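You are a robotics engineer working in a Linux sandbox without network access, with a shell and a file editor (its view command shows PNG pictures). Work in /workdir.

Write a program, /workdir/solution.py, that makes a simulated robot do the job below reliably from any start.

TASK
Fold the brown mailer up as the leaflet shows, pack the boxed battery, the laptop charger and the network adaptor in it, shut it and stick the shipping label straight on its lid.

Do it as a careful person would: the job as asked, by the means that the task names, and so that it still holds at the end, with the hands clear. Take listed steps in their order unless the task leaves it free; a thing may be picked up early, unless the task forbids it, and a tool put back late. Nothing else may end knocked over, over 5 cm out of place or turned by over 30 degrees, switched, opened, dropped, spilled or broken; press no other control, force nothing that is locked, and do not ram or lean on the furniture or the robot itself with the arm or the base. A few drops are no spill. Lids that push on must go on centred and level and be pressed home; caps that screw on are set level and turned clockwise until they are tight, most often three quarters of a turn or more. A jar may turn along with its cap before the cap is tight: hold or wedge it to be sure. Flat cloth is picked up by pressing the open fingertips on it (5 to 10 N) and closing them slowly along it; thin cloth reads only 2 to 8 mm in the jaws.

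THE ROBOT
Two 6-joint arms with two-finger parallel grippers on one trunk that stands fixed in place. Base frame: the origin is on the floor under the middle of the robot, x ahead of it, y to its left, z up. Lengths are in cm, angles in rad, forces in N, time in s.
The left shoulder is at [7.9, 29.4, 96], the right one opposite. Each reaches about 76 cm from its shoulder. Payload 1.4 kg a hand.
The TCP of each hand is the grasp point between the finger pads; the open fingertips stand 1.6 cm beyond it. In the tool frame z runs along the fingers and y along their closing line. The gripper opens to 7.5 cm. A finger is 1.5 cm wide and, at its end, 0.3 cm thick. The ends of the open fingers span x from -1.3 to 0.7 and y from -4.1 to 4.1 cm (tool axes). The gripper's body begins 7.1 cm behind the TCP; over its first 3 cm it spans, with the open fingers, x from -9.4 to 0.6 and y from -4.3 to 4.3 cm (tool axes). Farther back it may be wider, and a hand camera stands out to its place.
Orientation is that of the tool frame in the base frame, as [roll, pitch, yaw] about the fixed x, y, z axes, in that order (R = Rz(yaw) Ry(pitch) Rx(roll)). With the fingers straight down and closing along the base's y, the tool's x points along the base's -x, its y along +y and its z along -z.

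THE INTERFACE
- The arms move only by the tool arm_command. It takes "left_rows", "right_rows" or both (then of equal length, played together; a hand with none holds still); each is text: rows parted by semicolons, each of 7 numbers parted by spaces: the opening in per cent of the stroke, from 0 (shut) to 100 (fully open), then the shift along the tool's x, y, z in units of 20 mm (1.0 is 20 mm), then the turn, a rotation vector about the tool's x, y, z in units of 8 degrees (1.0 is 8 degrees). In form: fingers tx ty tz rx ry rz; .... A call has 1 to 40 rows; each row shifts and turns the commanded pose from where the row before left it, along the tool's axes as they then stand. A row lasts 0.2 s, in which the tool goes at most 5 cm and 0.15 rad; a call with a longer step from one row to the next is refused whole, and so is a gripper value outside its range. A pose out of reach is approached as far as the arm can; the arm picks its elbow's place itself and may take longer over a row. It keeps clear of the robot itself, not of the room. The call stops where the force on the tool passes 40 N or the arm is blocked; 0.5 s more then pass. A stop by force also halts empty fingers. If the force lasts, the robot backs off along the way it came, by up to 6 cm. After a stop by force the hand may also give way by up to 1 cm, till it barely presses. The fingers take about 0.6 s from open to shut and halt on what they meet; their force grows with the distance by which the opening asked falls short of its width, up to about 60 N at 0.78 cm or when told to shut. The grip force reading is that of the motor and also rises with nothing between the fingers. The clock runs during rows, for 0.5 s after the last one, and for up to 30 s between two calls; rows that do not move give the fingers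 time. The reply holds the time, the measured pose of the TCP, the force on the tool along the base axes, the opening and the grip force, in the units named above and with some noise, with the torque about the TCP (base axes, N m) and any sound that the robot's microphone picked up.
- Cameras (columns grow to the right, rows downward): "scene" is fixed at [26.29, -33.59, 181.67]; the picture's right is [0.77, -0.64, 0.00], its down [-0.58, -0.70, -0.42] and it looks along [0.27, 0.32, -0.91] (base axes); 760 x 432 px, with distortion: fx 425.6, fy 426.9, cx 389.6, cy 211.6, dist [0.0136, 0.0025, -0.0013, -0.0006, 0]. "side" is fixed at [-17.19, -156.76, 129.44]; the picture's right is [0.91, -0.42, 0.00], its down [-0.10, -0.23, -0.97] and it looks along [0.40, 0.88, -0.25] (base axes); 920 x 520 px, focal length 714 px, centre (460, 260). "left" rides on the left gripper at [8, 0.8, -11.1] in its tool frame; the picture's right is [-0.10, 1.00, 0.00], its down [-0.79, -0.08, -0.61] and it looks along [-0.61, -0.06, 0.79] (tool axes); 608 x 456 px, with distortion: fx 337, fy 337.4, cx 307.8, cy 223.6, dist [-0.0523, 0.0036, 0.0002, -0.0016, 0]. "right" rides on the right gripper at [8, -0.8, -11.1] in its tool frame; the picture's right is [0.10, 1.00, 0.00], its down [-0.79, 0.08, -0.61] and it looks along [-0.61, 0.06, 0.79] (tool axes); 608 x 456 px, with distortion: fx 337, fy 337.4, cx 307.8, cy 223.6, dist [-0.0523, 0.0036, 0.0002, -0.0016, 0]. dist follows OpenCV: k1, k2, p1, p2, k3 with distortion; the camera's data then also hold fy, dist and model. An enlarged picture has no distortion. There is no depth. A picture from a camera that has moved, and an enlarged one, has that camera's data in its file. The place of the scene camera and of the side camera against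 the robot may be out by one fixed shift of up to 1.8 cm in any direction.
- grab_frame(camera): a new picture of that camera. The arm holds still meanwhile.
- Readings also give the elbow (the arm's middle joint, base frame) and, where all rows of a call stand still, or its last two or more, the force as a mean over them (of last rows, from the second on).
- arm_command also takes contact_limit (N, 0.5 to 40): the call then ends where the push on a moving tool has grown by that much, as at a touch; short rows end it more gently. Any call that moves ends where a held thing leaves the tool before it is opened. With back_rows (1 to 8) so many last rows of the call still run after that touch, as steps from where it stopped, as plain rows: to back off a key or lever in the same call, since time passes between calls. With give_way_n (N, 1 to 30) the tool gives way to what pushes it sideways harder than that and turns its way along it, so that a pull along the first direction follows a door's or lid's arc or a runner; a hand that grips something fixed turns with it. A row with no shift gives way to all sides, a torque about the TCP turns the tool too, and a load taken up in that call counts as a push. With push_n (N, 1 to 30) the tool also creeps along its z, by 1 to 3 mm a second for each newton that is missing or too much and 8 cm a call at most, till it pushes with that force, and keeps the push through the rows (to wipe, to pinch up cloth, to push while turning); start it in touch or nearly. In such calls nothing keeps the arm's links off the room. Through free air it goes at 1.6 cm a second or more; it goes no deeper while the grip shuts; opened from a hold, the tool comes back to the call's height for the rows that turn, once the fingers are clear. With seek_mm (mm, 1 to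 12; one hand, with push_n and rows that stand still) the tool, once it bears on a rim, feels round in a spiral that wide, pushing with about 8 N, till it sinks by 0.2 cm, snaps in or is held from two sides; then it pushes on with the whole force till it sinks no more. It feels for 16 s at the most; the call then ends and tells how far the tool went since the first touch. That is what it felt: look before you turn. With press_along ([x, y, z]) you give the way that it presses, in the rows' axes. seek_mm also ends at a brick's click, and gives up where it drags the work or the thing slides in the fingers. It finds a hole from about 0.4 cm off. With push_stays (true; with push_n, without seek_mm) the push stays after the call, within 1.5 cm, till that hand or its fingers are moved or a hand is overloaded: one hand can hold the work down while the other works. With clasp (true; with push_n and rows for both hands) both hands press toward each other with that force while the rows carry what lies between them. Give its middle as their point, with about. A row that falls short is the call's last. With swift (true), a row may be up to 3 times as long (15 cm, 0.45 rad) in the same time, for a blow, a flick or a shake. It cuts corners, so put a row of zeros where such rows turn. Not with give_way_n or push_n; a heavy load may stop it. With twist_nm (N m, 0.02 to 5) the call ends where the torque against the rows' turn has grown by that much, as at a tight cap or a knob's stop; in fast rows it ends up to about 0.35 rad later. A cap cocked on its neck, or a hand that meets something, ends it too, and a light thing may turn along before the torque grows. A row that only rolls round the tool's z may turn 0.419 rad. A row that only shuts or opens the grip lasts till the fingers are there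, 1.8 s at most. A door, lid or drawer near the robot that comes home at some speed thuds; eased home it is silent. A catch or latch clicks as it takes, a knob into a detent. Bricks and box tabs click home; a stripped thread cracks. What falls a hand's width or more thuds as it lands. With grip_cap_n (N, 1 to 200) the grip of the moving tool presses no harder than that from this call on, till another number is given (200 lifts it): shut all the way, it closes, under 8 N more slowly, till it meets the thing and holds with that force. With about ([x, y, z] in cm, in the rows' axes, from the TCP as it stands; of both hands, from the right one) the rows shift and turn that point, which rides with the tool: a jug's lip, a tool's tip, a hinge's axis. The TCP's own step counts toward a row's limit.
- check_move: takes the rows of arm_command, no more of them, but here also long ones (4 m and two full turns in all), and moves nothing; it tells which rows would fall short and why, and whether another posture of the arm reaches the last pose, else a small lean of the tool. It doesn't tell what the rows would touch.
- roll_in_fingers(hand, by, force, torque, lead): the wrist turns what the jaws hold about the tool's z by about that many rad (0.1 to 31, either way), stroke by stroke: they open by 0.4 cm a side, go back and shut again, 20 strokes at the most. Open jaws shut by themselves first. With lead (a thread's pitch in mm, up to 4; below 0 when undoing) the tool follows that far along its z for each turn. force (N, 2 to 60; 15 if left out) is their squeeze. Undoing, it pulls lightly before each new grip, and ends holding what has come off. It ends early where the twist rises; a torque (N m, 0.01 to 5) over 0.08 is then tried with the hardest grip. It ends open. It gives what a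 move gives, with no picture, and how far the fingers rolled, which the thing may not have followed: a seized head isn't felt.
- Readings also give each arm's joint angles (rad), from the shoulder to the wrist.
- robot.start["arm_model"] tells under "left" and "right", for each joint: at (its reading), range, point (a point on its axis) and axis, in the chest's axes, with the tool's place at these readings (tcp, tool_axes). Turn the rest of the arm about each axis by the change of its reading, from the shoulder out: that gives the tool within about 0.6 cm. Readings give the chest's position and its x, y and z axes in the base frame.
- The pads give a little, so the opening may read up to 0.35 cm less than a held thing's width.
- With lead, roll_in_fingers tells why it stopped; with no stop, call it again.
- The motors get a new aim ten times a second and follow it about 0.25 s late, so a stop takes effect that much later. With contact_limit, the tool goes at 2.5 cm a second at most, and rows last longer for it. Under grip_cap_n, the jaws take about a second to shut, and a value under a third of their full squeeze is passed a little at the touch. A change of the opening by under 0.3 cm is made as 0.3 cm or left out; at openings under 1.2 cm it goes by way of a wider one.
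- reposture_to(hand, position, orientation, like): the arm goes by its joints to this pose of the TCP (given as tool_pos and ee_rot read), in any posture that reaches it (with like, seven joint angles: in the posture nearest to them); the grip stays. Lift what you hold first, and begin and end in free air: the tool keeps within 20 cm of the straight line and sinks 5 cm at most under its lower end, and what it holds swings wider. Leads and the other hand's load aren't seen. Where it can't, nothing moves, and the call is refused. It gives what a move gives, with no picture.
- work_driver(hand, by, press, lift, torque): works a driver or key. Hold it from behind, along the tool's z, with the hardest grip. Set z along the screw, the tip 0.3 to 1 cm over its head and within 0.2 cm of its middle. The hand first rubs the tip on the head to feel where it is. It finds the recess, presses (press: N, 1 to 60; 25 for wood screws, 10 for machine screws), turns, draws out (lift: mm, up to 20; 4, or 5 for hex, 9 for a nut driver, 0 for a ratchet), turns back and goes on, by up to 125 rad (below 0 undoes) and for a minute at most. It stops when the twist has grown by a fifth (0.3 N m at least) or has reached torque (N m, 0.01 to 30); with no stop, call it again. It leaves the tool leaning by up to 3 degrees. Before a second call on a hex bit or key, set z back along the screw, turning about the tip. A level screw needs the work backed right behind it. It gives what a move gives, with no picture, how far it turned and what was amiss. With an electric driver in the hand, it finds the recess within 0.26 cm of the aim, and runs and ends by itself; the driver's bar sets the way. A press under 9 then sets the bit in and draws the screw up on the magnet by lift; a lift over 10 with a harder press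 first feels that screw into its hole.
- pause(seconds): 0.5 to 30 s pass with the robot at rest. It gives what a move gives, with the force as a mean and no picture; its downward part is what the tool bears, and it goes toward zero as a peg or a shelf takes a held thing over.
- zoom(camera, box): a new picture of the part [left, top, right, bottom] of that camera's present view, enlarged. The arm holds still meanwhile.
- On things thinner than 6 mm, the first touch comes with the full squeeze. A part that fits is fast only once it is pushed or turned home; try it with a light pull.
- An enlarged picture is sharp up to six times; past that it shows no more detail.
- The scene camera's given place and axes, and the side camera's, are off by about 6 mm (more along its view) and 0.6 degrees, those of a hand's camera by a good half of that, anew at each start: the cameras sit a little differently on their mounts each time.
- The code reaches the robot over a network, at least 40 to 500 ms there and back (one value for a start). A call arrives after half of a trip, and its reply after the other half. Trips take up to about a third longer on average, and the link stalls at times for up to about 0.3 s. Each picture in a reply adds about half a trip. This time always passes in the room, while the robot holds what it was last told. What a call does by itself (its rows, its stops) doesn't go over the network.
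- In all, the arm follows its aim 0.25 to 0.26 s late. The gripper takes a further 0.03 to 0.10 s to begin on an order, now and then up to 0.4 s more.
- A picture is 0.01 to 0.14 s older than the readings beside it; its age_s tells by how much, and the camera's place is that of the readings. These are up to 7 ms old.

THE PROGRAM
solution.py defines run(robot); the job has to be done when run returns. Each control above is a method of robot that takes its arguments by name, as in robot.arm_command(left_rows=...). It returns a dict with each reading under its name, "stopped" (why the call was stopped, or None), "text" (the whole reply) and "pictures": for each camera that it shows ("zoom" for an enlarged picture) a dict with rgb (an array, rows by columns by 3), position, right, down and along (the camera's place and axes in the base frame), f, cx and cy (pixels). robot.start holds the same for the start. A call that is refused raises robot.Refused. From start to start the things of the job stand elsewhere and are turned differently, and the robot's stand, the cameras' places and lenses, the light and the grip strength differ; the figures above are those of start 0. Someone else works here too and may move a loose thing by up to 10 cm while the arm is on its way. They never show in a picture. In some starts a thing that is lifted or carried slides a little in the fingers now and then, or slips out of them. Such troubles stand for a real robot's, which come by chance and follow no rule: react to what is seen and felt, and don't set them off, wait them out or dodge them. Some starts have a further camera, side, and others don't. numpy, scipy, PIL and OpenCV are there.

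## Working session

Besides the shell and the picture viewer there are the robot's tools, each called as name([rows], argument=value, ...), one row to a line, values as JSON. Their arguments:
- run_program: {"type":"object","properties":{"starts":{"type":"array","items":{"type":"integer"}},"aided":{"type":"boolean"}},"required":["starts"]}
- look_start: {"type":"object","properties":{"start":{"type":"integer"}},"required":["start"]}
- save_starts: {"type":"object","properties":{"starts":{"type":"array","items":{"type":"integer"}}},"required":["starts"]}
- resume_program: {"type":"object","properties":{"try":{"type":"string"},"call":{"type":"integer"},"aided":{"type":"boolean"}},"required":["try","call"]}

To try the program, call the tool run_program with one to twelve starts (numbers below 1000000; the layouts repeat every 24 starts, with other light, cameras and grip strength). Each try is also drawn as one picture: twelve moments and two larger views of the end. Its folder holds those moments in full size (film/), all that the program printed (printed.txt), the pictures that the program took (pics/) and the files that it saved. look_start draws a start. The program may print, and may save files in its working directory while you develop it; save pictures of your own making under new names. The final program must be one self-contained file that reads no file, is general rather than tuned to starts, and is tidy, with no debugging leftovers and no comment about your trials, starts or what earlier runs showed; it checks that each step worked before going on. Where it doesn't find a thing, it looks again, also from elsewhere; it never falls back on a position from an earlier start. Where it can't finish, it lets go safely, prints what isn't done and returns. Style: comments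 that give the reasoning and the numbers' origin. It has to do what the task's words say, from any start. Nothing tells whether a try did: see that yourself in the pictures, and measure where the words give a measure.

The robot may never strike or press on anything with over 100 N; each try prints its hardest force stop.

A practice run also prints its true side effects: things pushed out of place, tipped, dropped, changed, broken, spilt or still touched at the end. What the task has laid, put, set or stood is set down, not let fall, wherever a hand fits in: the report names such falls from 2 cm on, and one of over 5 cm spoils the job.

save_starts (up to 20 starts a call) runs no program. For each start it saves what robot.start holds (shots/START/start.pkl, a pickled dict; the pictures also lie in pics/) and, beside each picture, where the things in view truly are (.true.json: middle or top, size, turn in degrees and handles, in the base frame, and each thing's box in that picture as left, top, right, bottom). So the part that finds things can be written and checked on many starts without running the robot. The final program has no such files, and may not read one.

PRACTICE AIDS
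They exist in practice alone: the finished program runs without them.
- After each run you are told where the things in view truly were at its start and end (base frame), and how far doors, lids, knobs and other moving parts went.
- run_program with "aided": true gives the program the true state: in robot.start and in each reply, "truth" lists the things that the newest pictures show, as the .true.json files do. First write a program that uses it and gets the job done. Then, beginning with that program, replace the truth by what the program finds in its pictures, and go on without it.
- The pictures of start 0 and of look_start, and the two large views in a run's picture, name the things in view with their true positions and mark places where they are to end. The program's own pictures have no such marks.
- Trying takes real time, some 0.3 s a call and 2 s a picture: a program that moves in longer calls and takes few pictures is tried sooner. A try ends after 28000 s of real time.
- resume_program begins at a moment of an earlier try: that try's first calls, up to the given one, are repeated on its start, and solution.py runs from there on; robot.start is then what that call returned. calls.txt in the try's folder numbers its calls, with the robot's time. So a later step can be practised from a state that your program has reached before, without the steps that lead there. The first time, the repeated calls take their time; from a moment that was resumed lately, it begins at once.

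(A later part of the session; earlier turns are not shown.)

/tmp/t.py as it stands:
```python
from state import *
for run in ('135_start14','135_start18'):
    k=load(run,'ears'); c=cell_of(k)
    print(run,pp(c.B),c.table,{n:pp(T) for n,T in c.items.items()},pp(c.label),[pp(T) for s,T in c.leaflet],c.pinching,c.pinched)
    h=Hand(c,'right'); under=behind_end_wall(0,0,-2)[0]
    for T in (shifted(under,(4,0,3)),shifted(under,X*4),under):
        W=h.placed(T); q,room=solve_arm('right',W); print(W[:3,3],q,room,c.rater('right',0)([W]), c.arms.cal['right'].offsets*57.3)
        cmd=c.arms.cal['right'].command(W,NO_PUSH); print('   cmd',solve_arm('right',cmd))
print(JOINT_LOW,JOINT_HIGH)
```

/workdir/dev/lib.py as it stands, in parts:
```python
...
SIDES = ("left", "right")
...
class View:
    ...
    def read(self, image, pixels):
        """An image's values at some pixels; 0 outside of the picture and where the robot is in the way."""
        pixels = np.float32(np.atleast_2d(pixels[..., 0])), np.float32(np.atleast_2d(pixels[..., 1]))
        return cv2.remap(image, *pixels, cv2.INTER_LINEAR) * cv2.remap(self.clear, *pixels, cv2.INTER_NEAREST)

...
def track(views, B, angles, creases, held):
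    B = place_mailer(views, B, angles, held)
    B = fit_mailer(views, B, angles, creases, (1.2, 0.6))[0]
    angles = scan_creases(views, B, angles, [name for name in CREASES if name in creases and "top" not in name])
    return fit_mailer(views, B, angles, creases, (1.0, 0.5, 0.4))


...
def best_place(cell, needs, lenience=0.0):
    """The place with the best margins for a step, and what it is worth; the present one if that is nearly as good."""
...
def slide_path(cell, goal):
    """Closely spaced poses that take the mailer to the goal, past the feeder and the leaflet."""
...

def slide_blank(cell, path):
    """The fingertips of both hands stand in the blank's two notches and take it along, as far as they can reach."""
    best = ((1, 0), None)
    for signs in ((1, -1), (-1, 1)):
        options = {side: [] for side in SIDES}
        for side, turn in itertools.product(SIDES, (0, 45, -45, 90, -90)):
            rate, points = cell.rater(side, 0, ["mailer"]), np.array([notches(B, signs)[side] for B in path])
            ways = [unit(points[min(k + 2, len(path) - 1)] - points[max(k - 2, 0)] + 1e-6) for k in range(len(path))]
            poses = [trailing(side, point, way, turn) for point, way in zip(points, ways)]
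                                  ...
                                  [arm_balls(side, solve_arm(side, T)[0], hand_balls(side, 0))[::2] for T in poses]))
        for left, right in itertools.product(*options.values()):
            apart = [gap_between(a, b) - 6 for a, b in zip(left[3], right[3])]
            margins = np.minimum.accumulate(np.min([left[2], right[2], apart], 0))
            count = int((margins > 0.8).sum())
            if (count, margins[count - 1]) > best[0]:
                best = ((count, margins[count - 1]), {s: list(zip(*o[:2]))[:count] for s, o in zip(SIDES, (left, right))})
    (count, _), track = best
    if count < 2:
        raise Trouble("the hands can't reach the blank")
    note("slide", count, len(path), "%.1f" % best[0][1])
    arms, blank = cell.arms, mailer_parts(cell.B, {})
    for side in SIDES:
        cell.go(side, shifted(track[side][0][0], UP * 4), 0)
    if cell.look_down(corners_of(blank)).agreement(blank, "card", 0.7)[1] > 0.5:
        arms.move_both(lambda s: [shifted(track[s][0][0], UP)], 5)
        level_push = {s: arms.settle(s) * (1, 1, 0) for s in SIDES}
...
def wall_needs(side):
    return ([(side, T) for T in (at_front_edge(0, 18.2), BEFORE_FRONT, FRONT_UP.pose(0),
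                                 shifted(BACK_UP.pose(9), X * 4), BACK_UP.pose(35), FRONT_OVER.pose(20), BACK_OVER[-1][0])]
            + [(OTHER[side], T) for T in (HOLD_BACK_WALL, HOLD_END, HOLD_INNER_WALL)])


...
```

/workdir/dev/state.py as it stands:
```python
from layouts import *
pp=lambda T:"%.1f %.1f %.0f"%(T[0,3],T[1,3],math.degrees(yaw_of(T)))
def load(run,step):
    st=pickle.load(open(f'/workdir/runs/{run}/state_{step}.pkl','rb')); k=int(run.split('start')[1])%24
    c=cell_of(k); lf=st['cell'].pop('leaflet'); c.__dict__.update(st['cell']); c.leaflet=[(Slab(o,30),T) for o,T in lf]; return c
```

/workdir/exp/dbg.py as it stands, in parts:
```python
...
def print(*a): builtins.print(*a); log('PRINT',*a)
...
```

View /workdir/pics/sheet.png

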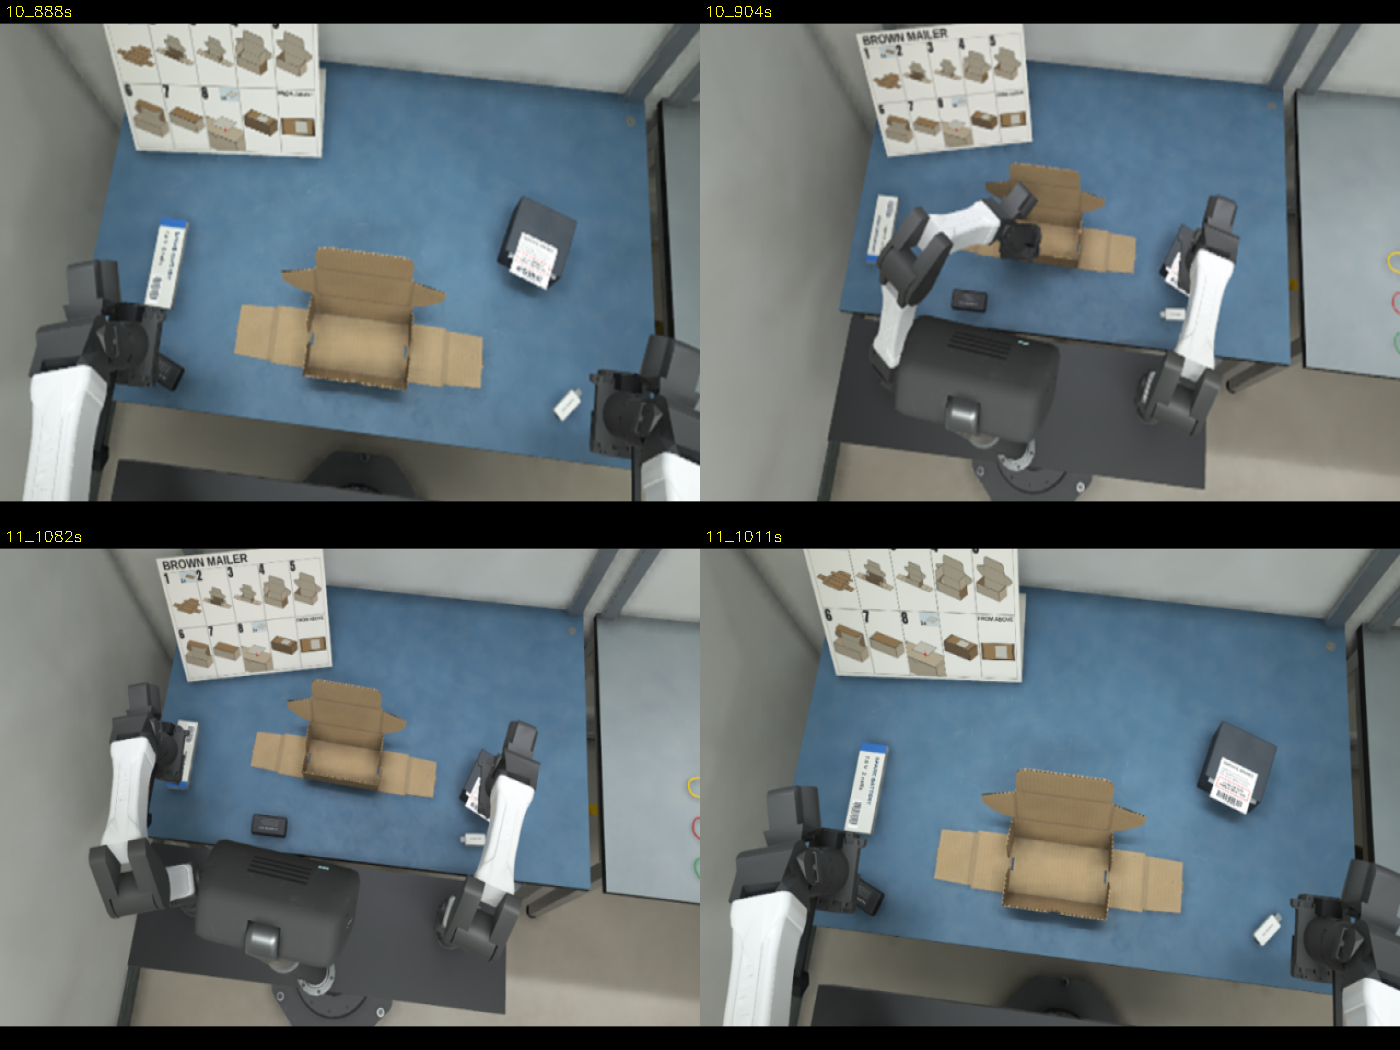

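```bash
cd /workdir; sed -i 's/k=load(run,.ears.); c=cell_of(k)/c=load(run,"ears")/' /tmp/t.py; dev/py /tmp/t.py; cat src/25_body.py | sed -n 1,70p
```

```text
135_start14 40.2 2.5 -90 (np.float64(25.0), np.float64(94.33333333333333), np.float64(-57.66666666666667), np.float64(60.33333333333334)) {'charger': '30.5 41.9 69', 'adaptor': '34.4 -39.8 135', 'battery': '48.7 44.8 -180'} 55.9 -30.2 -107 ['0.0 0.0 0'] left front
[ 37.97 -26.01  78.4 ] [-0.3   0.66  2.13  0.27 -0.97 -0.13] 0.5658312829241952 4.949181228009294 [0. 0. 0. 0. 0. 0.]
   cmd (array([-0.3 ,  0.66,  2.13,  0.27, -0.97, -0.13]), np.float64(0.5658312829241952))
[ 37.97 -26.01  75.4 ] [-0.3   0.76  2.12  0.18 -0.97 -0.13] 0.5658312829241952 1.9491812280092802 [0. 0. 0. 0. 0. 0.]
   cmd (array([-0.3 ,  0.76,  2.12,  0.18, -0.97, -0.13]), np.float64(0.5658312829241952))
[ 37.94 -22.01  75.4 ] [-0.18  0.73  2.23 -0.06 -0.95  0.08] 0.5856167272347477 0.17092023577008936 [0. 0. 0. 0. 0. 0.]
   cmd (array([-0.18,  0.73,  2.23, -0.06, -0.95,  0.08]), np.float64(0.5856167272347478))
135_start18 41.3 -0.7 -92 (np.float64(19.666666666666664), np.float64(88.66666666666667), np.float64(-67.33333333333333), np.float64(50.66666666666667)) {'adaptor': '27.4 -36.8 96', 'charger': '25.0 16.9 91', 'battery': '39.6 43.4 0'} 68.0 45.7 29 ['0.0 0.0 0'] left front
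[ 37.91 -29.15  78.4 ] [-0.4   0.68  2.07  0.39 -0.97 -0.23] 0.5636163289289856 4.94918122800928 [0. 0. 0. 0. 0. 0.]
   cmd (array([-0.4 ,  0.68,  2.07,  0.39, -0.97, -0.23]), np.float64(0.5636163289289857))
[ 37.91 -29.15  75.4 ] [-0.4   0.78  2.07  0.29 -0.97 -0.23] 0.5636163289289856 1.9491812280092944 [0. 0. 0. 0. 0. 0.]
   cmd (array([-0.4 ,  0.78,  2.07,  0.29, -0.97, -0.23]), np.float64(0.5636163289289857))
[ 38.03 -25.15  75.4 ] [-0.28  0.74  2.19  0.05 -0.96 -0.03] 0.5732328259594538 -0.17965044294084817 [0. 0. 0. 0. 0. 0.]
   cmd (array([-0.28,  0.74,  2.19,  0.05, -0.96, -0.03]), np.float64(0.5732328259594538))
[-2.58 -1.54  0.04 -1.54 -1.54 -2.06] [2.58 2.06 3.05 1.54 1.54 2.06]


# ---------------------------------------------------------------------------
# The robot's shape as balls (x, y, z, radius), for keeping clear of things
# ---------------------------------------------------------------------------
def ball_row(a, b, radius, gap=None):
    a, b = np.array(a, float), np.array(b, float)
    n = math.ceil(np.linalg.norm(b - a) / (gap or radius)) + 1
    return np.column_stack([np.linspace(a, b, n), np.full(n, radius)])


def finger_balls():
    """One finger with its pad at y = 0: a triangular plate that thickens toward the hand."""
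    rows = []
    for z in (1.45, 1.0, 0.5, 0.0, -0.6, -1.2, -2.0, -2.8, -3.6, -4.4, -5.3):
        r = np.interp(z, (-5.7, -1.2, 1.6), (2.5, 0.7, 0.3)) / 2
        back = np.interp(z, (-5.5, -3.9, 1.6), (-9.4, -5.5, -0.5))
        rows.append(ball_row((0.65 - r, r, z), (back + r, r, z), r, max(0.6, 1.5 * r)))
    return np.vstack(rows)


FINGER = finger_balls()
PALM = np.vstack([ball_row((-0.6, y, -7.6), (-8.2, y, -7.6), 1.35, 1.9) for y in (-3.1, -1.0, 1.0, 3.1)]
                 + [ball_row((-4.4, 0, -10.5), (-4.4, 0, -14.5), 3.2, 2.0),
                    ball_row((-8.6, 0, -9.8), (-8.6, 0, -10.2), 1.5),
                    ball_row((-1.0, 0, -11.5), (7.0, 0, -11.5), 0.8, 1.2)])


def hand_balls(side, opening):
    """In the tool's frame; opening in per cent."""
    one = FINGER + (0, opening * 0.0375, 0, 0)
    camera = [[8.5, 0.8 if side == "left" else -0.8, -11.6, 2.0]]
    return np.vstack([one, one * (1, -1, 1, 1), PALM, camera])


def placed(T, balls):
    return np.column_stack([apply(T, balls[:, :3]), balls[:, 3]])


WRIST = np.vstack([ball_row((0, 0, -1.5), (0, 0, 0), 3.4), ball_row((-3.0, 0, 0), (-7.0, 0, 0), 3.3)])
WRIST_LINK = np.vstack([ball_row((0, -1.5, 0), (0, 1.5, 0), 3.8), ball_row((-2.5, 0, 2.0), (-4.5, 0, 5.0), 3.0)])
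FOREARM = ball_row((-6.0, 0, 3.0), (-6.0, 0, 22.0), 3.4)


UPPER_ARM = ball_row((0, 0, 0), (0, 0, 26.4), 5.5)


def arm_balls(side, q, hand):
    """Hand (given in the tool's frame), wrist and forearm in the base frame."""
    frames = chain(side, q)
    wrist = pose(frames[3][:3, :3], frames[4][:3, 3])
    return np.vstack([placed(frames[6], hand), placed(wrist, WRIST),
                      placed(frames[3], WRIST_LINK), placed(frames[2], FOREARM)])


def gap_between(a, b):
    return (cdist(a[:, :3], b[:, :3]) - a[:, 3:] - b[:, 3]).min()


def gap_to_trunk(balls):
    """The slab that carries the arms and the arms' feet, as large as check_move takes them."""
    x, y, z, r = balls.T
    slab = np.hypot(np.maximum(x - 16, 0), np.maximum(np.maximum(z - 86, 78 - z), 0))
    foot = np.hypot(np.maximum(np.hypot(x - 6, abs(y) - 30) - 13, 0), np.maximum(np.maximum(z - 94, 80 - z), 0))
    return (np.minimum(slab, foot) - r).min()
```

```bash
cd /workdir; head -12 runs/135_start18/log.txt | cut -c1-200; cat src/45_survey.py; cat dev/state.py
```

```text
  edge 19.7 b 0.4 -0.2 0.3; c -0.2 0.2 -1.2; a 0.1 -0.1 1.3; -90.4 -5.3 144.3
== ready n71 t120 p28 cpu7 45.9 -21.0 -16 
   place 45.9 -21.0 -16 -> 42.0 -2.5 -103 2.9
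   aside battery 40.7 25.8 168
   pick battery 1 est 0.4 0.0 0.2 true 0.6 0.3 -0.1
    grip battery l [18.4 44.   0.6] lag [-0.3 -0.   0.1] F [-0.  0. -0.] w5.57
   place 45.9 -21.0 -16 -> 42.0 -2.5 -103 2.9
   aside charger 29.6 10.7 157
   pick charger 1 est 0.1 -0.1 0.2 true 0.9 0.3 0.2
    grip charger l [23.6 26.6  0.7] lag [ 0.1 -0.   0. ] F [-0.  0. -0.] w4.38
   again stopped in row 5 (left hand): the held thing left the tool; the commanded pose is now the measured one
  see 125 


# ---------------------------------------------------------------------------
# Finding the things, and calibrating the cameras and arms on the flat blank
# ---------------------------------------------------------------------------
TABLE_MIDDLE = (50.0, 0.0)
# Where the left hand's camera looks from and at (heights above the table): behind the mailer, and at its own end.
LOOKOUTS = (((54, 30, 30), (58, 8, 0)), ((42, 34, 36), (56, 36, 0)), ((40, 30, 34), (34, 42, 0)))
ITEM_STUFF = {"battery": "battery", "charger": "dark", "adaptor": "white"}


def corners_of(parts):
    return np.vstack([apply(T, slab.corners) for slab, T in parts])


def blank_parts(x):
    return mailer_parts(flat_pose(*x, TABLE_Z), {})


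def square_round(T, half):
    return T[:3, 3] + np.array([(-1, -1, 0), (1, -1, 0), (1, 1, 0), (-1, 1, 0)]) * half


def level(T):
    return np.array([T[0, 3], T[1, 3], yaw_of(T)])


def cover(view, parts):
    """Leave out of a picture what is explained already."""
    for slab, T in parts:
        hull = cv2.convexHull(np.int32(np.clip(view.project(apply(T, slab.corners)), -4000, 4000)))
        for stuff in ("white", "battery", "dark"):
            cv2.fillConvexPoly(view.maps[stuff], hull, -1)
            cv2.polylines(view.maps[stuff], [hull], True, -1, math.ceil(view.scale(T[:3, 3])))


def patches(mask, least):
    """Row and column of each pixel in the patches that have so many pixels or more."""
    _, labels, stats, _ = cv2.connectedComponentsWithStats(np.uint8(mask))
    return np.argwhere(mask & (stats[:, cv2.CC_STAT_AREA] >= least)[labels])


def find_table(cell, view):
    blue = cv2.morphologyEx(np.uint8(view.plan("table", TABLE_Z, TABLE_MIDDLE, 75, 3) > 0), cv2.MORPH_OPEN, np.ones((5, 5)))
    points = patches(blue > 0, 1500) / 3 - 75 + TABLE_MIDDLE
    if not len(points):
        raise Trouble("the table is not in view")
    (x0, y0), (x1, y1) = np.percentile(points, (0.3, 99.7), axis=0)
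    cell.table = (x0, x1, y0, y1)
    # The standing leaflet is the one large white patch; all that it hides counts as taken.
    x, y = np.mgrid[-150:151, -150:151] / 2 + np.reshape(TABLE_MIDDLE, (2, 1, 1))
    white = (view.plan("white", TABLE_Z, TABLE_MIDDLE, 75, 2) > 0) & (x > x0 + 15) & (x < x1) & (y > y0 + 3) & (y < y1 - 3)
    white = cv2.morphologyEx(np.uint8(white), cv2.MORPH_CLOSE, np.ones((2, 2)))
    points = patches(white > 0, 700) / 2 - 75 + TABLE_MIDDLE
    cell.leaflet = []
    if len(points):
        hull = cv2.convexHull(np.float32(points))
        outline = next(o for o in (cv2.approxPolyDP(hull, e, True) for e in (0.7, 1.5, 3, 9)) if len(o) <= 12)
        cell.leaflet = [(Slab(outline[:, 0], 30), pose(p=UP * (TABLE_Z + 15)))]


def find_blank(view):
    pattern = [("card", [slab.outline for slab in SLABS.values()])]
    x, _ = search(view, pattern, TABLE_Z, TABLE_MIDDLE, 40, np.radians(np.arange(0, 360, 4)), 1.5)
    x, _ = fit_outline([view], blank_parts, "card", x, (2, 2, 0.1), (2.5, 1.2, 0.6))
    return flat_pose(*x, TABLE_Z) if view.agreement(blank_parts(x), "card", 0.6)[0] > 70 else None


def find_label(view, centre=TABLE_MIDDLE, half=55):
    """The white square that juts out from the dark feeder."""
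    beside = [np.array([(s * 4.2, -1), (s * 6, -1), (s * 6, 10.4), (s * 4.2, 10.4)]) for s in (1, -1)]
    behind = np.array([(-6, 4.2), (6, 4.2), (6, 10.4), (-6, 10.4)])
    x, score = search(view, [("white", [LABEL.outline]), ("dark", beside + [behind])], LABEL_Z, centre, half,
                      np.radians(np.arange(0, 360, 6)), 2)

    def model(y):
        return [(LABEL, flat_pose(*y, LABEL_Z))]

    x, _ = fit_outline([view], model, "white", x, (1, 1, 0.1), (0.9, 0.5, 0.4))
    return flat_pose(*x, LABEL_Z) if score > 0.3 and view.agreement(model(x), "white", 0.35)[0] > 18 else None


def find_item(view, name, centre=TABLE_MIDDLE, half=55, z=TABLE_Z):
    stuff, slab = ITEM_STUFF[name], ITEM_SLABS[name]
    x, score = search(view, [(stuff, [slab.outline])], z + ITEM_SIZES[name][2] * 0.7, centre, half,
                      np.radians(np.arange(0, 180, 6)), 3)

    def model(y):
        return item_parts(name, flat_pose(*y, z))

    x, _ = fit_outline([view], model, "thing", x, (1, 1, 0.15), (1.5, 1.0, 0.6, 0.5))
    good, share = view.agreement(model(x), "thing", 0.4)
    return flat_pose(*x, z) if score > 0.45 and share > 0.45 and good > len(slab.rim) * 0.4 else None


def refit_item(views, name, T):
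    """An item's pose from pictures that may show only a part of it; T itself if they show too little."""
    def model(x):
        return item_parts(name, T @ pose(rot([0, x[3], x[4]]), x[:3]))

    x, _ = fit_outline(views, model, "thing", np.zeros(5), (1.2, 0.6, 0.3, 0.04, 0.05), (2.0, 1.2, 0.8, 0.5, 0.3))
    seen = sum(view.agreement(model(x), "thing", 0.25)[0] for view in views)
    return T @ flat_pose(x[0], x[1], x[4]) if seen > 8 else T


def mask_known(cell, view):
    """Leave out all that could be taken for an item."""
    x0, x1, y0, y1 = cell.table
    top = view.project([(x0, y0, TABLE_Z), (x1, y0, TABLE_Z), (x1, y1, TABLE_Z), (x0, y1, TABLE_Z)])
    off_table = cv2.fillConvexPoly(np.ones_like(view.clear), np.int32(top), 0) > 0
    for stuff in ITEM_STUFF.values():
        view.maps[stuff][off_table] = -1
    cover(view, cell.fixtures() + [part for name, T in cell.items.items() for part in item_parts(name, T)])
    cover(view, [(block(19, 9.5, 5), cell.B @ pose(p=UP * 2.5))] if cell.packed else [])


def survey(cell, view, names):
    """Note where a picture of the table shows the named items."""
    mask_known(cell, view)
    for name in names:
        # A half hidden battery would pass for the adaptor.
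        if name not in cell.items and (name != "adaptor" or "battery" in [*cell.items, *cell.packed]):
            T = find_item(view, name)
            if T is not None:
                cell.items[name] = T
                cover(view, item_parts(name, T))


def table_views(cell):
    """Pictures that between them show the whole table. The scene camera takes it as a whole and by halves
    while the arms stand in various places; the hands' cameras see behind things."""
    for y in (36, 18, 50, 27):
        for side in sorted(SIDES, key=lambda s: -abs(cell.arms.aim[s][1, 3])):
            cell.go(side, home_pose(side, y), speed=25)
        for middle in (None, 30, -30):
            yield cell.look_down(middle and square_round(pose(p=(48, middle, TABLE_Z)), 30))
        for sights, side in itertools.product(LOOKOUTS if y == 50 else (), SIDES):
            view = cell.peer(side, *np.multiply(sights, (1, 1 if side == "left" else -1, 1)) + UP * TABLE_Z)
            cell.go_home(side)
            if view is not None:
                yield view


def look_for(cell, found, examine):
    for view in table_views(cell):
        examine(view)
        if found():
            return


def look_round(cell):
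    def missing():
        return ["blank"] * (cell.B is None) + ["label"] * (cell.label is None) + [n for n in ITEM_SIZES if n not in cell.items]

    def examine(view):
        if cell.B is None and view.whole:
            find_table(cell, view)
            cell.B = find_blank(view)
        if cell.label is None:
            cell.label = find_label(view)
        if cell.label is not None:
            survey(cell, view, ITEM_SIZES)

    cell.B, cell.items, cell.label = None, {}, None
    look_for(cell, lambda: not missing(), examine)
    if missing():
        raise Trouble("not found: " + ", ".join(missing()))


def calibration_poses(cell, side, count):
    """Hand poses that look at the blank from near by and differ in every joint as much as they can."""
    gap, found, rng = cell.clearance(side, 0), [], cell.rng
    for _ in range(4000):
        turn = rng.uniform(-2.2, 2.2)
        R = frame([rng.uniform(-0.7, 1.0), rng.uniform(-1.0, 1.0), -1], [-math.cos(turn), -math.sin(turn), 0])
        sight = R @ unit([-0.45, 0, 0.89])  # the middle of what the fingers leave free of the picture
        target = apply(cell.B, (rng.uniform(-8, 8), rng.uniform(0, 12), 0))
        T = pose(R, target - sight * rng.uniform(26, 40) - R @ (8, 0, -11.1))
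        q, room = solve_arm(side, T)
        if sight[2] < -0.65 and room > 0.2 and gap(q) > 6:
            found.append(q)
        if len(found) == 120:
            break
    if len(found) < count:
        raise Trouble("the %s hand can't look at the blank" % side)
    chosen = [found[0]]
    while len(chosen) < count:
        chosen.append(found[cdist(found, chosen).min(1).argmax()])
    tour = [solve_arm(side, cell.arms.aim[side])[0]]
    while chosen:
        tour.append(chosen.pop(cdist([tour[-1]], chosen, "chebyshev").argmin()))
    return [chain(side, q)[-1] for q in tour[1:]]


def sight_blank(view, B):
    """The blank's outline in a picture whose camera may be several degrees off; None if it doesn't show well."""
    def model(x):
        return mailer_parts(shifted(about(view.T[:3, 3], x[:3]), x[3:]) @ B, {})

    x, _ = fit_outline([view], model, "card", np.zeros(6), [rad(4)] * 3 + [1.5] * 3, (5, 4, 3, 2, 1, 0.5, 0.3))
    good, share = view.agreement(model(x), "card")
    return view.sightings(model(x), "card", 0.25) if good > 45 and share > 0.4 else None


def calibrate(cell):
    """The blank is a large flat target of known shape that all three cameras see. Fitting every picture of it
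    at once ties both arms and the scene camera to each other and to the table top."""
    def from_above():
        view = cell.look_down(corners_of(mailer_parts(cell.B, {})))
        return "scene", view, sight_blank(view, cell.B)

    shots = [from_above()]
    for side in SIDES:
        for T in calibration_poses(cell, side, 8):
            cell.go(side, T, 0, margin=4, speed=25)
            view = cell.look_from(side)
            shots.append((side, view, sight_blank(view, cell.B)))
        cell.go_home(side)
    shots.append(from_above())
    shots = [shot for shot in shots if shot[2] is not None]
    taken = [shot[0] for shot in shots]
    if taken.count("scene") < 2 or min(map(taken.count, SIDES)) < 5:
        raise Trouble("the blank did not show well enough to calibrate")

    def residuals(x):
        parts, cal = blank_parts(x[:3]), {"left": Calibration("left", x[9:26]), "right": Calibration("right", x[26:])}
        return np.concatenate([view.misfit(seen, parts, cell.overhead_pose(view.given, x[3:9]) if camera == "scene"
                                           else cal[camera].camera_pose(view.reading, view.given))
                               for camera, view, seen in shots])

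    x = prior = np.concatenate([level(cell.B), np.zeros(40)])
    sigma = np.concatenate([(5, 5, 0.2), [rad(0.5)] * 3, [0.9] * 3, Calibration.SPREAD, Calibration.SPREAD])
    for scale in (3, 0.5, 0.15, 0.08):
        x, _ = adjust(residuals, x, prior, sigma, scale, 2)
    # If someone has moved the blank meanwhile, no one place of it fits all the pictures.
    errors = np.split(abs(residuals(x)), np.cumsum([len(seen[0]) for _, _, seen in shots])[:-1])
    if max(map(np.median, errors)) > 0.25:
        raise Trouble("the pictures of the blank don't agree")
    cell.B, cell.overhead_error = flat_pose(*x[:3], TABLE_Z), x[3:9]
    cell.arms.calibrate("left", Calibration("left", x[9:26]))
    cell.arms.calibrate("right", Calibration("right", x[26:]))

from layouts import *
pp=lambda T:"%.1f %.1f %.0f"%(T[0,3],T[1,3],math.degrees(yaw_of(T)))
def load(run,step):
    st=pickle.load(open(f'/workdir/runs/{run}/state_{step}.pkl','rb')); k=int(run.split('start')[1])%24
    c=cell_of(k); lf=st['cell'].pop('leaflet'); c.__dict__.update(st['cell']); c.leaflet=[(Slab(o,30),T) for o,T in lf]; return c
```

```bash
cd /workdir; grep -H "^    down" runs/13[1-5]_start*/log.txt | awk '{print $1,$3,$0}' | sed -E 's/^runs\/([0-9_a-z]*)\/log.txt: ([lr]) .*down [lr] \[ *([-0-9.]+) +([-0-9.]+) +([-0-9.]+) *\].*/\1 \2 \5/' | awk '{k=$1" "$2; a[k]=a[k]" "$3} END{for(k in a) print k,a[k]}' | sort | paste - - - | cut -c1-200; grep -H -E "^    under [lr] \[ *2" runs/1[23]*_start*/log.txt | cut -c6-110 | tail -24; grep -E "raise the (left|right) wall" runs/1[23]*/log.txt | cut -c1-130 | head -20
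```

```text
131_start1 l  0.3	131_start1 r  -0.1	131_start11 l  -0.3 -0.2 -0.4 1.6 2.8
131_start11 r  -0.5 -0.4 -0.5 2.8	131_start6 l  0.2	131_start6 r  0.2
131_start7 l  0. 1.3 2.6	131_start7 r  0. 3.3	131_start8 l  -0.1
131_start8 r  -0.	132_start8 l  -0.1	132_start8 r  -0.1
133_start6 l  2.3 2.6	133_start6 r  2.8	135_start10 l  -0.1
135_start10 r  -0.1	135_start12 l  0.1 0. -0. 0.1 0.1 0.1	135_start12 r  -0.3 -0.3 -0.2 -0.2 -0.3 -0.1
135_start13 l  -0.1 0. 1.6 2.6	135_start13 r  -0.1 0.1 2.5	135_start14 l  0.5 0.4 0.4
135_start14 r  -0.1 -0. -0.1	135_start15 l  0.1	135_start15 r  -0.1
135_start16 l  -0.3 -0.1 -0.1	135_start16 r  0.1 0.2 0.2	135_start17 l  0.3 -0.
135_start17 r  0.1 0.1	135_start18 l  -0.	135_start18 r  -0.1
135_start19 l  -0.1 -0.1 -0.1 -0.2 -0.2	135_start19 r  -0. 0.1 -0. 0.2 0.1	135_start2 l  -0.1
135_start2 r  0.4	135_start8 l  -0.1 -0.2	135_start8 r  0. -0.1
135_start9 l  -0.	135_start9 r  -0.1	
122_start0/log.txt:    under r [24.  -1.8  0.2] lag [-0.7 -0.2  0.3] F [-2.  1. -1.] w0.00
122_start0/log.txt:    under l [23.6 -2.   0.2] lag [-0.3  0.   0.3] F [-1.  0. -0.] w0.00
122_start3/log.txt:    under r [24.  -1.9  0.2] lag [-0.7 -0.1  0.3] F [-2.  1. -0.] w0.00
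122_start3/log.txt:    under l [23.7 -1.9  0.3] lag [-0.4 -0.1  0.2] F [-1.  0. -0.] w0.00
122_start5/log.txt:    under r [24.  -1.6  0.5] lag [-0.7 -0.4  0. ] F [-3.  0. -1.] w0.00
122_start5/log.txt:    under l [23.5 -1.8  0.5] lag [-0.2 -0.2  0. ] F [-1. -0. -0.] w0.00
130_start0/log.txt:    under r [24.1 -1.7  0.2] lag [-0.8 -0.3  0.3] F [-2.  0. -0.] w0.00 | -0.4 -0.3 0.
131_start11/log.txt:    under r [23.7 -2.3 -0. ] lag [-0.4  0.3  0.5] F [-1.  0.  0.] w0.00
131_start11/log.txt:    under l [23.8 -1.9  0.2] lag [-0.5 -0.1  0.3] F [-2. -0.  0.] w0.00
131_start7/log.txt:    under r [23.8 -1.4  0.4] lag [-0.5 -0.6  0.1] F [-2. -0. -0.] w0.00
131_start7/log.txt:    under l [23.5 -1.9  0.4] lag [-0.2 -0.1  0.1] F [-1.  0. -0.] w0.00
133_start6/log.txt:    under r [23.8 -1.9  0.3] lag [-0.5 -0.1  0.2] F [-2.  1. -1.] w0.00
133_start6/log.txt:    under l [23.9 -1.9  0.3] lag [-0.6 -0.1  0.2] F [-2.  0. -1.] w0.00
134_start1/log.txt:    under r [23.8 -1.7  0.3] lag [-0.5 -0.3  0.2] F [-2.  0. -1.] w0.00
134_start1/log.txt:    under l [23.8 -1.8  0.2] lag [-0.5 -0.2  0.3] F [-2. -0. -0.] w0.00
135_start13/log.txt:    under r [23.9 -1.9  0.2] lag [-0.6 -0.1  0.3] F [-3.  1. -1.] w0.00
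135_start13/log.txt:    under l [23.7 -1.6  0.3] lag [-0.4 -0.4  0.2] F [-1. -0.  0.] w0.00
runs/135_start14/log.txt:   again raise the right wall stopped in row 2 (right hand): the force on the tool passed its limit at 40
runs/135_start14/log.txt:   again raise the right wall the front is not between the fingers
runs/135_start14/log.txt:   again raise the right wall the front is not between the fingers
runs/135_start14/log.txt:   again raise the right wall the front is not between the fingers
runs/135_start14/log.txt:FAIL ends Trouble('could not raise the right wall')
runs/135_start18/log.txt:   again raise the right wall the right hand did not get where it was sent
runs/135_start18/log.txt:   again raise the right wall the right hand did not get where it was sent
runs/135_start18/log.txt:   again raise the right wall the right hand did not get where it was sent
runs/135_start18/log.txt:   again raise the right wall the right hand did not get where it was sent
runs/135_start18/log.txt:FAIL ends Trouble('could not raise the right wall')
```

```bash
cd /workdir; grep -v "^    [a-z0-9]* [lr] \[" runs/135_start15/log.txt | sed -n '1,40p' | cut -c1-170; grep -E "down|slid" runs/135_start15/log.txt | cut -c1-120;  cat src/53_items.py
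```

```text
  edge 26.0 b 0.3 -0.5 -0.8; a 0.2 0.4 -2.1; c 0.5 0.2 -0.3; -0.6 -0.4 1.8
== ready n69 t114 p26 cpu7 51.3 15.8 55 
   place 51.3 15.8 55 -> 42.0 5.0 -96 2.9
   aside battery 55.2 45.8 23
   pick battery 1 est -0.1 0.1 0.1 true -0.4 0.0 0.2
    grip battery l [-27.2  14.6   0.7] lag [0.1 0.  0. ] F [ 0. -0. -0.] w5.57
   place 51.3 15.8 55 -> 42.0 5.0 -96 2.9
   slide 36 48 1.0
   STOP 95 stopped in row 37 (right hand): the force on the tool passed its limit at 45 N (the readings are from after th
   again stopped in row 37 (right hand): the force on the tool passed its limit at 45 N (the readings are from after the stop); the commanded pose is now the measured one
  see 117 moved -12.9 -5.1 37.9 ERR 3.2 5.6 110.9 
   place 48.0 2.3 93 -> 42.0 5.0 -96 2.9
   slide 18 42 1.8
  see 123 ERR 3.3 4.8 109.8 
   place 47.8 1.4 92 -> 42.0 5.0 -96 2.9
   slide 18 42 1.9
  see 129 ERR 3.1 5.6 111.1 
   place 47.9 2.3 93 -> 42.0 5.0 -96 2.9
   slide 18 42 1.8
  see 135 ERR 3.2 5.0 110.1 
   place 47.8 1.6 92 -> 42.0 5.0 -96 2.9
   slide 18 42 1.9
  see 141 ERR 3.0 5.8 111.6 
   place 47.9 2.5 93 -> 42.0 5.0 -96 2.9
   slide 18 41 0.8
  see 147 ERR 3.1 5.6 111.0 
   place 47.9 2.3 93 -> 42.0 5.0 -96 2.9
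   slide 18 42 1.8
  see 153 ERR 3.0 5.3 110.9 
   place 47.7 2.1 93 -> 42.0 5.0 -96 2.9
   slide 18 42 1.8
  see 159 ERR 3.3 4.6 109.3 
   place 47.7 1.3 91 -> 42.0 5.0 -96 2.9
   slide 18 42 2.0
  see 165 ERR 3.2 5.6 111.1 
   place 47.9 2.3 93 -> 42.0 5.0 -96 2.9
   slide 18 42 1.7
  see 171 ERR 3.0 5.4 110.8 
   place 47.7 2.1 93 -> 42.0 5.0 -96 2.9
   slide 18 42 1.8
   slide 36 48 1.0
    down l [-12.7  12.6   0.1] lag [-0.2 -0.1  0. ] F [-0.  0. -6.] w0.00
    down r [-12.8  12.7  -0.1] lag [-0.1 -0.2  0.2] F [ 1. -0. -5.] w0.00
   slide 18 42 1.8
   slide 18 42 1.9
   slide 18 42 1.8
   slide 18 42 1.9
   slide 18 41 0.8
   slide 18 42 1.8
   slide 18 42 1.8
   slide 18 42 2.0
   slide 18 42 1.7
   slide 18 42 1.8


# ---------------------------------------------------------------------------
# Handling the battery, the charger and the adaptor
# ---------------------------------------------------------------------------
GRIP_FORCE = 20  # enough for their weight, and gentle on the battery's carton
# The hand's camera sees the whole of an item from here (given in the frame of the grasp).
OVER_GRASP = pose(p=(4, 0, -12))
# Across the item's middle, with the fingertips 0.7 cm above its underside; a slight lean costs least.
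GRASPS = [(flat_pose(0, 0, turn) @ tool((0, 0, 0.7), (-lean, 0, 90)), abs(lean - 15) * 0.02)
          for lean in range(-10, 41, 10) for turn in (0, math.pi)]


class Floor:
    """How far each point of the table lies from some parts and balls, seen from above."""

    def __init__(self, cell, parts, balls=()):
        self.table, free = cell.table, np.ones((280, 280), np.uint8)
        for slab, T in parts:
            cv2.fillConvexPoly(free, cv2.convexHull(self.pixels(apply(T, slab.corners))), 0)
        for ball in balls:
            cv2.circle(free, self.pixels(ball).tolist(), math.ceil(2 * ball[3]), 0, -1)
        self.map = cv2.distanceTransform(free, cv2.DIST_L2, 5) / 2

    @staticmethod
    def pixels(points):
        return np.int32(np.clip(np.round((points[..., :2] + (0, 70)) * 2), 0, 279))

    def gap(self, points):
        u, v = self.pixels(points).T
        return float(self.map[v, u].min())

    def inside(self, points):
        """How far points lie from the table's edge."""
        x0, x1, y0, y1 = self.table
        return min((points[..., :2] - (x0, y0)).min(), ((x1, y1) - points[..., :2]).min())


def rim_of(parts):
    return np.vstack([apply(T, slab.rim) for slab, T in parts])


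def other_items(cell, name):
    return [part for other, T in cell.items.items() if other != name for part in item_parts(other, T)]


def same_way_round(T, like):
    return T if T[:3, 0] @ like[:3, 0] > 0 else T @ flat_pose(0, 0, math.pi)


def locate(cell, name):
    """Look for an item where it was, and else all over the table."""
    if name in cell.items:
        last = cell.items.pop(name)
        view = cell.look_down(square_round(last, 22))
        mask_known(cell, view)
        T = find_item(view, name, last[:2, 3], 13)
        if T is not None:
            cell.items[name] = same_way_round(T, last)
            return
    if cell.pinching:
        unpinch(cell)
    look_for(cell, lambda: name in cell.items, lambda view: survey(cell, view, [name]))
    if name not in cell.items:
        raise Trouble("the %s is nowhere to be seen" % name)


def wide_enough(name):
    return min(100, (ITEM_SIZES[name][1] + 2.4) / STROKE)


def pick_options(cell, name, T):
    """(margin, side, grasp) for the ways in which an item that lies at T can be picked up."""
    options = []
    for side in SIDES:
        rate = cell.rater(side, wide_enough(name), [name])
        for G, cost in GRASPS:
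            margin = rate([T @ G, shifted(T @ G, UP * 3), T @ G @ OVER_GRASP])
            if margin > 0.6:
                options.append((min(margin, 2.5) - cost, side, G))
    return sorted(options, key=lambda option: -option[0])


def ease_of_picking(cell, name, T):
    return max([option[0] for option in pick_options(cell, name, T)], default=0)


def trailing(side, point, way, turn):
    """Shut fingertips at a point, on their way over the table. As far as the reach allows they trail the wrist,
    which is 25.6 cm from them: ahead of it they would dig in."""
    out = (point - SHOULDER[side]) * (1, 1, 0)
    wrist = out + 8 * way
    back = (out - wrist * min(1, 47 / np.linalg.norm(wrist))) / 25.6
    down = math.sqrt(max(1 - back @ back, 0.2))
    return tool(point, frame(back - UP * down, -out) @ rot(UP * rad(turn)))


def nudge(cell, name):
    """Push an item that can't be grasped where it lies a little way toward a place where it can."""
    T, (length, width, _) = cell.items[name], ITEM_SIZES[name]
    floor, best = Floor(cell, cell.fixtures() + mailer_parts(cell.B, cell.angles)), (0.3, None)
    for heading in np.radians(np.arange(0, 360, 30)):
        way = rot(UP * heading) @ X
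        behind = 1 / max(abs(way[0]) / length * 2, abs(way[1]) / width * 2)
        after = T @ pose(p=way * 6)
        rim = rim_of(item_parts(name, after))
        if floor.inside(rim) < 2 or floor.gap(rim) < 1:
            continue
        points = apply(T, [UP * 0.6 - way * (behind + 2.5), UP * 0.6 + way * (6 - behind)])
        nearer = min(np.linalg.norm((T[:3, 3] - s)[:2]) for s in SHOULDER.values()) \
            - min(np.linalg.norm((after[:3, 3] - s)[:2]) for s in SHOULDER.values())
        worth = 0.1 * nearer + ease_of_picking(cell, name, after)
        for side, turn in itertools.product(SIDES, (0, 90, -90)):
            poses = [trailing(side, point, T[:3, :3] @ way / 2, turn) for point in points]
            margin = cell.rater(side, 0, [name])([shifted(poses[0], UP * 4), *poses])
            if margin > 0.5 and min(margin, 1.5) + worth > best[0]:
                best = (min(margin, 1.5) + worth, side, poses)
    if best[1] is None:
        raise Trouble("the %s is out of reach" % name)
    _, side, (start, end) = best
    cell.go(side, shifted(start, UP * 4), 0)
    cell.arms.move(side, [start, end, end, blend(end, start, 0.4), shifted(blend(end, start, 0.4), UP * 4)], 5)
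    cell.go_home(side)


def pick_up(cell, name, side, G):
    """Grasp and lift an item, after a last look from close by."""
    arms, last = cell.arms, cell.items[name]
    cell.go(side, last @ G @ OVER_GRASP, wide_enough(name))
    T = find_item(cell.look_from(side), name, last[:2, 3], 4)
    if T is None or np.linalg.norm(same_way_round(T, last) - last) > 2.5:
        raise Trouble("the %s is not where it was" % name)
    cell.items[name] = same_way_round(T, last)
    T = cell.items[name] @ G
    arms.move(side, [T @ pose(p=-UP * 3)], 10)
    push = arms.settle(side)
    view = cell.look_from(side)
    audit_item(cell, "pick", [view], name, cell.items[name], refit_item([view], name, cell.items[name]))
    T = refit_item([view], name, cell.items[name]) @ G
    arms.move(side, [(T @ pose(p=-UP * 3), push)] * 2 + [(T, push)], 6)
    if arms.lag(side)[2] < -0.9:
        raise Trouble("a finger has come down on the %s" % name)
    arms.set_opening(side, 0, 7, grip_cap_n=GRIP_FORCE)
    say(Hand(cell, side), "grip " + name)
    if min(abs(arms.width(side) + 0.15 - size) for size in ITEM_SIZES[name][1:]) > 0.5:
        raise Trouble("the %s is not between the fingers" % name)
    cell.holding = side
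    del cell.items[name]
    arms.move(side, [shifted(T, UP * 2.8)], 6, carrying=True)


def as_load(name, G):
    return placed(inv(G), np.column_stack([rim_of(item_parts(name, pose()))[::2],
                                           np.full(len(ITEM_SLABS[name].rim[::2]), ITEM_SIZES[name][2] / 2)]))


def let_go(cell, side, opening):
    cell.holding = None
    cell.arms.set_opening(side, opening)
    cell.arms.move(side, [shifted(cell.arms.aim[side], UP * 9)], 7)


def put_aside(cell, name, busy, B, suits=lambda spot: True):
    """Move an item off the busy floor, to a handy place that stays so while the mailer is folded at B."""
    T, options = cell.items[name], pick_options(cell, name, cell.items[name])
    if not options:
        return nudge(cell, name)
    taken = Floor(cell, cell.fixtures() + other_items(cell, name))
    # The ends of the blank and the hands that fold them will need this much; behind the lid no hand can get at it.
    wanted, behind = Floor(cell, [(block(68, 32, 1), B)]), Floor(cell, [(block(36, 30, 1), B @ pose(p=Y * 15))])
    spots = []
    for x, y, yaw in itertools.product(np.arange(22, 61, 1.5), range(-58, 59, 2), np.radians((0, 45, 90, 135))):
        spot = flat_pose(x, y, yaw, TABLE_Z)
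        rim = rim_of(item_parts(name, spot))
        room = min(busy.gap(rim), taken.gap(rim) - 1.5, busy.inside(rim) + 1)
        reach = np.hypot(x - 6, abs(y) - 30)
        if room > 1.9 and 22 < reach < 56:
            worth = min(room, 4) + min(wanted.gap(rim), 2) + 3 * min(behind.gap(rim), 2) - 0.15 * max(reach - 46, 0)
            spots.append((worth - 0.05 * np.linalg.norm(spot - T), spot))
    for _, spot in sorted(spots, key=lambda spot: -spot[0])[:600]:
        ways = ((side, G, goal) for (_, side, G), goal in itertools.product(options[:8], (spot, spot @ flat_pose(0, 0, math.pi)))
                if cell.rater(side, wide_enough(name), [name])([goal @ G, shifted(goal @ G, UP * 9)]) > 1)
        # It has to be easy to pick up again.
        way = ease_of_picking(cell, name, spot) > 1.8 and suits(spot) and next(ways, None)
        if way:
            side, G, goal = way
            pick_up(cell, name, side, G)
            cell.go(side, shifted(goal @ G, UP * 2.8), margin=1.8, speed=14, load=as_load(name, G))
            cell.arms.move(side, [goal @ G] * 2, 5, carrying=True)
            let_go(cell, side, wide_enough(name))
            cell.items[name] = goal
            return cell.go_home(side)
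    raise Trouble("there is no place for the %s" % name)
```

```bash
cd /workdir; cat > /tmp/t.py <<'EOF'
from state import *
import lib
class Stop(Exception): pass
for run in ('135_start15','135_start12','135_start19','135_start18','131_start11','135_start13','135_start16'):
    c=load(run,'ready'); c.items={}
    side=max(SIDES,key=lambda s:best_place(c,wall_needs(s))[1]); goal=best_place(c,wall_needs(side))[0]
    path=slide_path(c,goal)
    src=open('/workdir/src/56_place.py').read(); body=src[src.index('def slide_blank'):src.index('    if count < 2:')]+'    return count,track\n'
    ns=dict(vars(lib)); exec(body,ns); count,track=ns['slide_blank'](c,path)
    print(run,pp(c.B),pp(goal),count,len(path),pp(path[count-1]))
    for s in SIDES: print('  ',s,np.array([T[:3,2]@w for T,w in track[s]])[::2].round(2))
EOF
dev/py /tmp/t.py
```

```text
135_start15 51.3 15.8 55 42.0 5.0 -96 36 48 37.4 6.4 -58
   left [-0.31 -0.31 -0.31 -0.31 -0.2  -0.1  -0.05 -0.02 -0.   -0.01 -0.02 -0.05 -0.08 -0.12 -0.16 -0.2  -0.24 -0.2 ]
   right [-0.31 -0.31 -0.31 -0.31 -0.31 -0.25 -0.17 -0.07  0.03  0.14  0.24  0.32  0.38  0.41  0.41  0.37  0.3   0.15]
135_start12 52.0 8.6 109 40.5 0.0 -89 14 46 51.7 10.7 155
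   left [-0.31 -0.31 -0.31 -0.31 -0.31 -0.31 -0.31]
   right [-0.19 -0.1   0.01  0.13  0.25  0.33  0.34]
135_start19 49.1 1.3 123 40.5 -2.5 -96 21 37 40.3 -0.4 -156
   left [-0.31 -0.31 -0.31 -0.31 -0.27 -0.16 -0.06  0.04  0.14  0.21  0.27]
   right [-0.24 -0.17 -0.08 -0.01  0.05  0.08  0.09  0.08  0.05  0.   -0.05]
135_start18 45.9 -21.0 -16 42.0 -2.5 -103 30 30 42.0 -2.5 -103
   left [-0.31 -0.31 -0.31 -0.3  -0.26 -0.21 -0.15 -0.07 -0.04 -0.08 -0.09 -0.05  0.    0.05  0.09]
   right [-0.29 -0.32 -0.38 -0.41 -0.42 -0.4  -0.36 -0.31 -0.31 -0.31 -0.31 -0.31 -0.31 -0.31 -0.31]
131_start11 39.7 -12.6 32 42.0 0.0 -96 9 38 38.6 -10.6 1
   left [-0.31 -0.31 -0.31 -0.31 -0.31]
   right [-0.04 -0.02 -0.04 -0.08 -0.13]
135_start13 37.1 -9.5 -78 42.0 -5.0 -96 9 9 42.0 -5.0 -96
   left [-0.09 -0.01  0.07  0.15  0.23]
   right [-0.01  0.02  0.03 -0.01 -0.04]
135_start16 39.6 -3.8 -79 42.0 -2.5 -96 7 7 42.0 -2.5 -96
   left [0.   0.09 0.19 0.28]
   right [-0.31 -0.31 -0.31 -0.31]
```

```bash
cd /workdir; for r in 135_start12 135_start19 135_start13 135_start16 135_start18 131_start11; do echo "## $r"; grep -E "^   slide|^    slid|^  see.*moved" runs/$r/log.txt | head -24 | sed -E 's/ w0.00//; s/\[[-0-9. ]*\] lag/lag/' | tr '\n' ';' | sed 's/;   slide/\nslide/g; s/  */ /g' | cut -c1-200; echo; done
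```

```text
## 135_start12
 slide 14 46 1.4; slid l lag [-0.5 -0.7 -0. ] F [ 1. 3. -4.]; slid r lag [ 0.1 2.2 -0.6] F [-1. -1. -3.]; see 122 moved 1.4 2.0 -3.6 
slide 5 31 0.8; slid l lag [-0.5 -0.8 0.1] F [ 1. 2. -4.]; slid r lag [ 0.8 0.8 -0.1] F [-1. -1. -1.]; see 136 moved -1.4 1.7 -5.0 
slide 4 28 1.3; slid l lag [-0.2 -0.4 0.1] F [ 2. 3. -4.]; slid r lag [0.4 0.7 0.2] F [-0. -1. -1.]
slide 25 25 1.2; slid l lag [-0.3 -0. 0.1] F [ 2. -3. -4.]; slid r lag [ 1.7 -1.8 0. ] F [-0. 0. -1.]; see 164 moved 0.6 0.8 -22.9 
slide 7 7 4.9; slid l lag [-0.1 -0.8 -0. ] F [ 3. -3. -3.]; slid r lag [ 0.8 -1. 0.1] F [-1. 1. -2.]; see 199 moved 1.2 1.8 -3.2 
slide 4 4 5.6; slid l lag [ 0.2 -0.4 0. ] F [ 3. -4. -3.]; slid r lag [0.9 0.1 0.2] F [-2. -2. -4.]; see 213 moved 0.5 0.6 -3.4 ; see 349 moved 11.0 9.9 16.8 tilt 12 ;

## 135_start19
 slide 21 37 1.0; slid l lag [0.6 5. 0.4] F [ 3. 12. -11.]; slid r lag [-0.2 0.6 -0.1] F [-3. -3. -5.]; see 107 moved -1.3 0.9 -23.3 
slide 19 19 2.7; slid l lag [-0.7 0.4 0.4] F [ 2. -2. -4.]; slid r lag [ 1.1 -2. -0.2] F [-0. 1. -2.]; see 120 moved 1.1 -0.0 -25.3 
slide 8 8 4.5; slid l lag [-0.4 -0.3 0.3] F [ 3. -3. -3.]; slid r lag [ 0.9 -1.6 -0. ] F [-1. 1. -2.]; see 133 moved 1.3 2.0 -1.2 
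slide 3 3 5.6; slid l lag [-0.2 -0.1 0.4] F [ 2. -4. -3.]; slid r lag [ 0.2 -0.7 -0. ] F [-2. -4. -4.]; see 147 moved 0.9 1.3 -1.9 
slide 4 4 5.6; slid l lag [-0.1 0.1 0.3] F [ 2. -3. -3.]; slid r lag [ 0.1 -0.2 -0. ] F [-2. -4. -4.];

## 135_start13
 slide 9 9 4.6; slid l lag [-0.6 -0.9 -0.3] F [-0. 2. -3.]; slid r lag [ 0.8 -0.4 -0. ] F [-2. 2. -4.]; see 126 moved 1.2 -0.2 3.8 
slide 4 4 4.6; slid l lag [-0.8 -0.8 -0.3] F [-0. 3. -4.]; slid r lag [0.1 0.2 0. ] F [ 0. -4. -4.]; see 227 moved 0.9 -0.5 3.7 ; see 349 moved 2.0 1.3 1.8 b33 l10/1; see 428 moved 5.6 0.5 17.2 ; see 

## 135_start16
 slide 7 7 4.9; slid l lag [ 0.2 -0.5 -0.2] F [-1. 3. -4.]; slid r lag [ 0.1 -0.4 -0. ] F [ 4. -3. -4.]; see 107 moved 0.3 -0.4 4.3 
slide 4 4 5.4; slid l lag [ 0.5 -1.1 -0.2] F [-1. 2. -3.]; slid r lag [ 0.2 -0.5 -0.1] F [ 2. -4. -3.]; see 212 moved 0.4 0.0 3.7 
slide 3 3 5.5; slid l lag [ 0.5 -1. 0. ] F [-1. 2. -3.]; slid r lag [ 0.1 -0.3 -0. ] F [ 2. -4. -4.];

## 135_start18
 slide 30 30 3.9; slid l lag [-1.3 -1.1 -0.4] F [ 1. 1. -3.]; slid r lag [0.2 0.7 0.3] F [-1. -3. -3.]; see 156 moved 2.1 -1.8 7.8 ;

## 131_start11
 slide 9 38 1.5; slid l lag [ 0.6 -0.5 0.3] F [-1. 3. -3.]; slid r lag [-0.5 1. 0.5] F [ 2. -1. -3.]; see 90 moved -1.1 1.5 3.8 
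slide 30 30 3.2; slid l lag [-0.1 -2. 0.1] F [ 0. 0. -1.]; slid r lag [-0.3 -1.4 0.6] F [-0. 2. -2.]; see 104 moved 2.5 -7.0 36.4 
slide 14 14 4.0; slid l lag [-0. -1.7 -0.1] F [ 0. 0. -1.]; slid r lag [-0.5 -0.3 0.6] F [-1. 3. -2.]; see 117 moved -0.8 -1.1 -0.1 ; see 669 moved 0.2 1.2 0.1 ;
```

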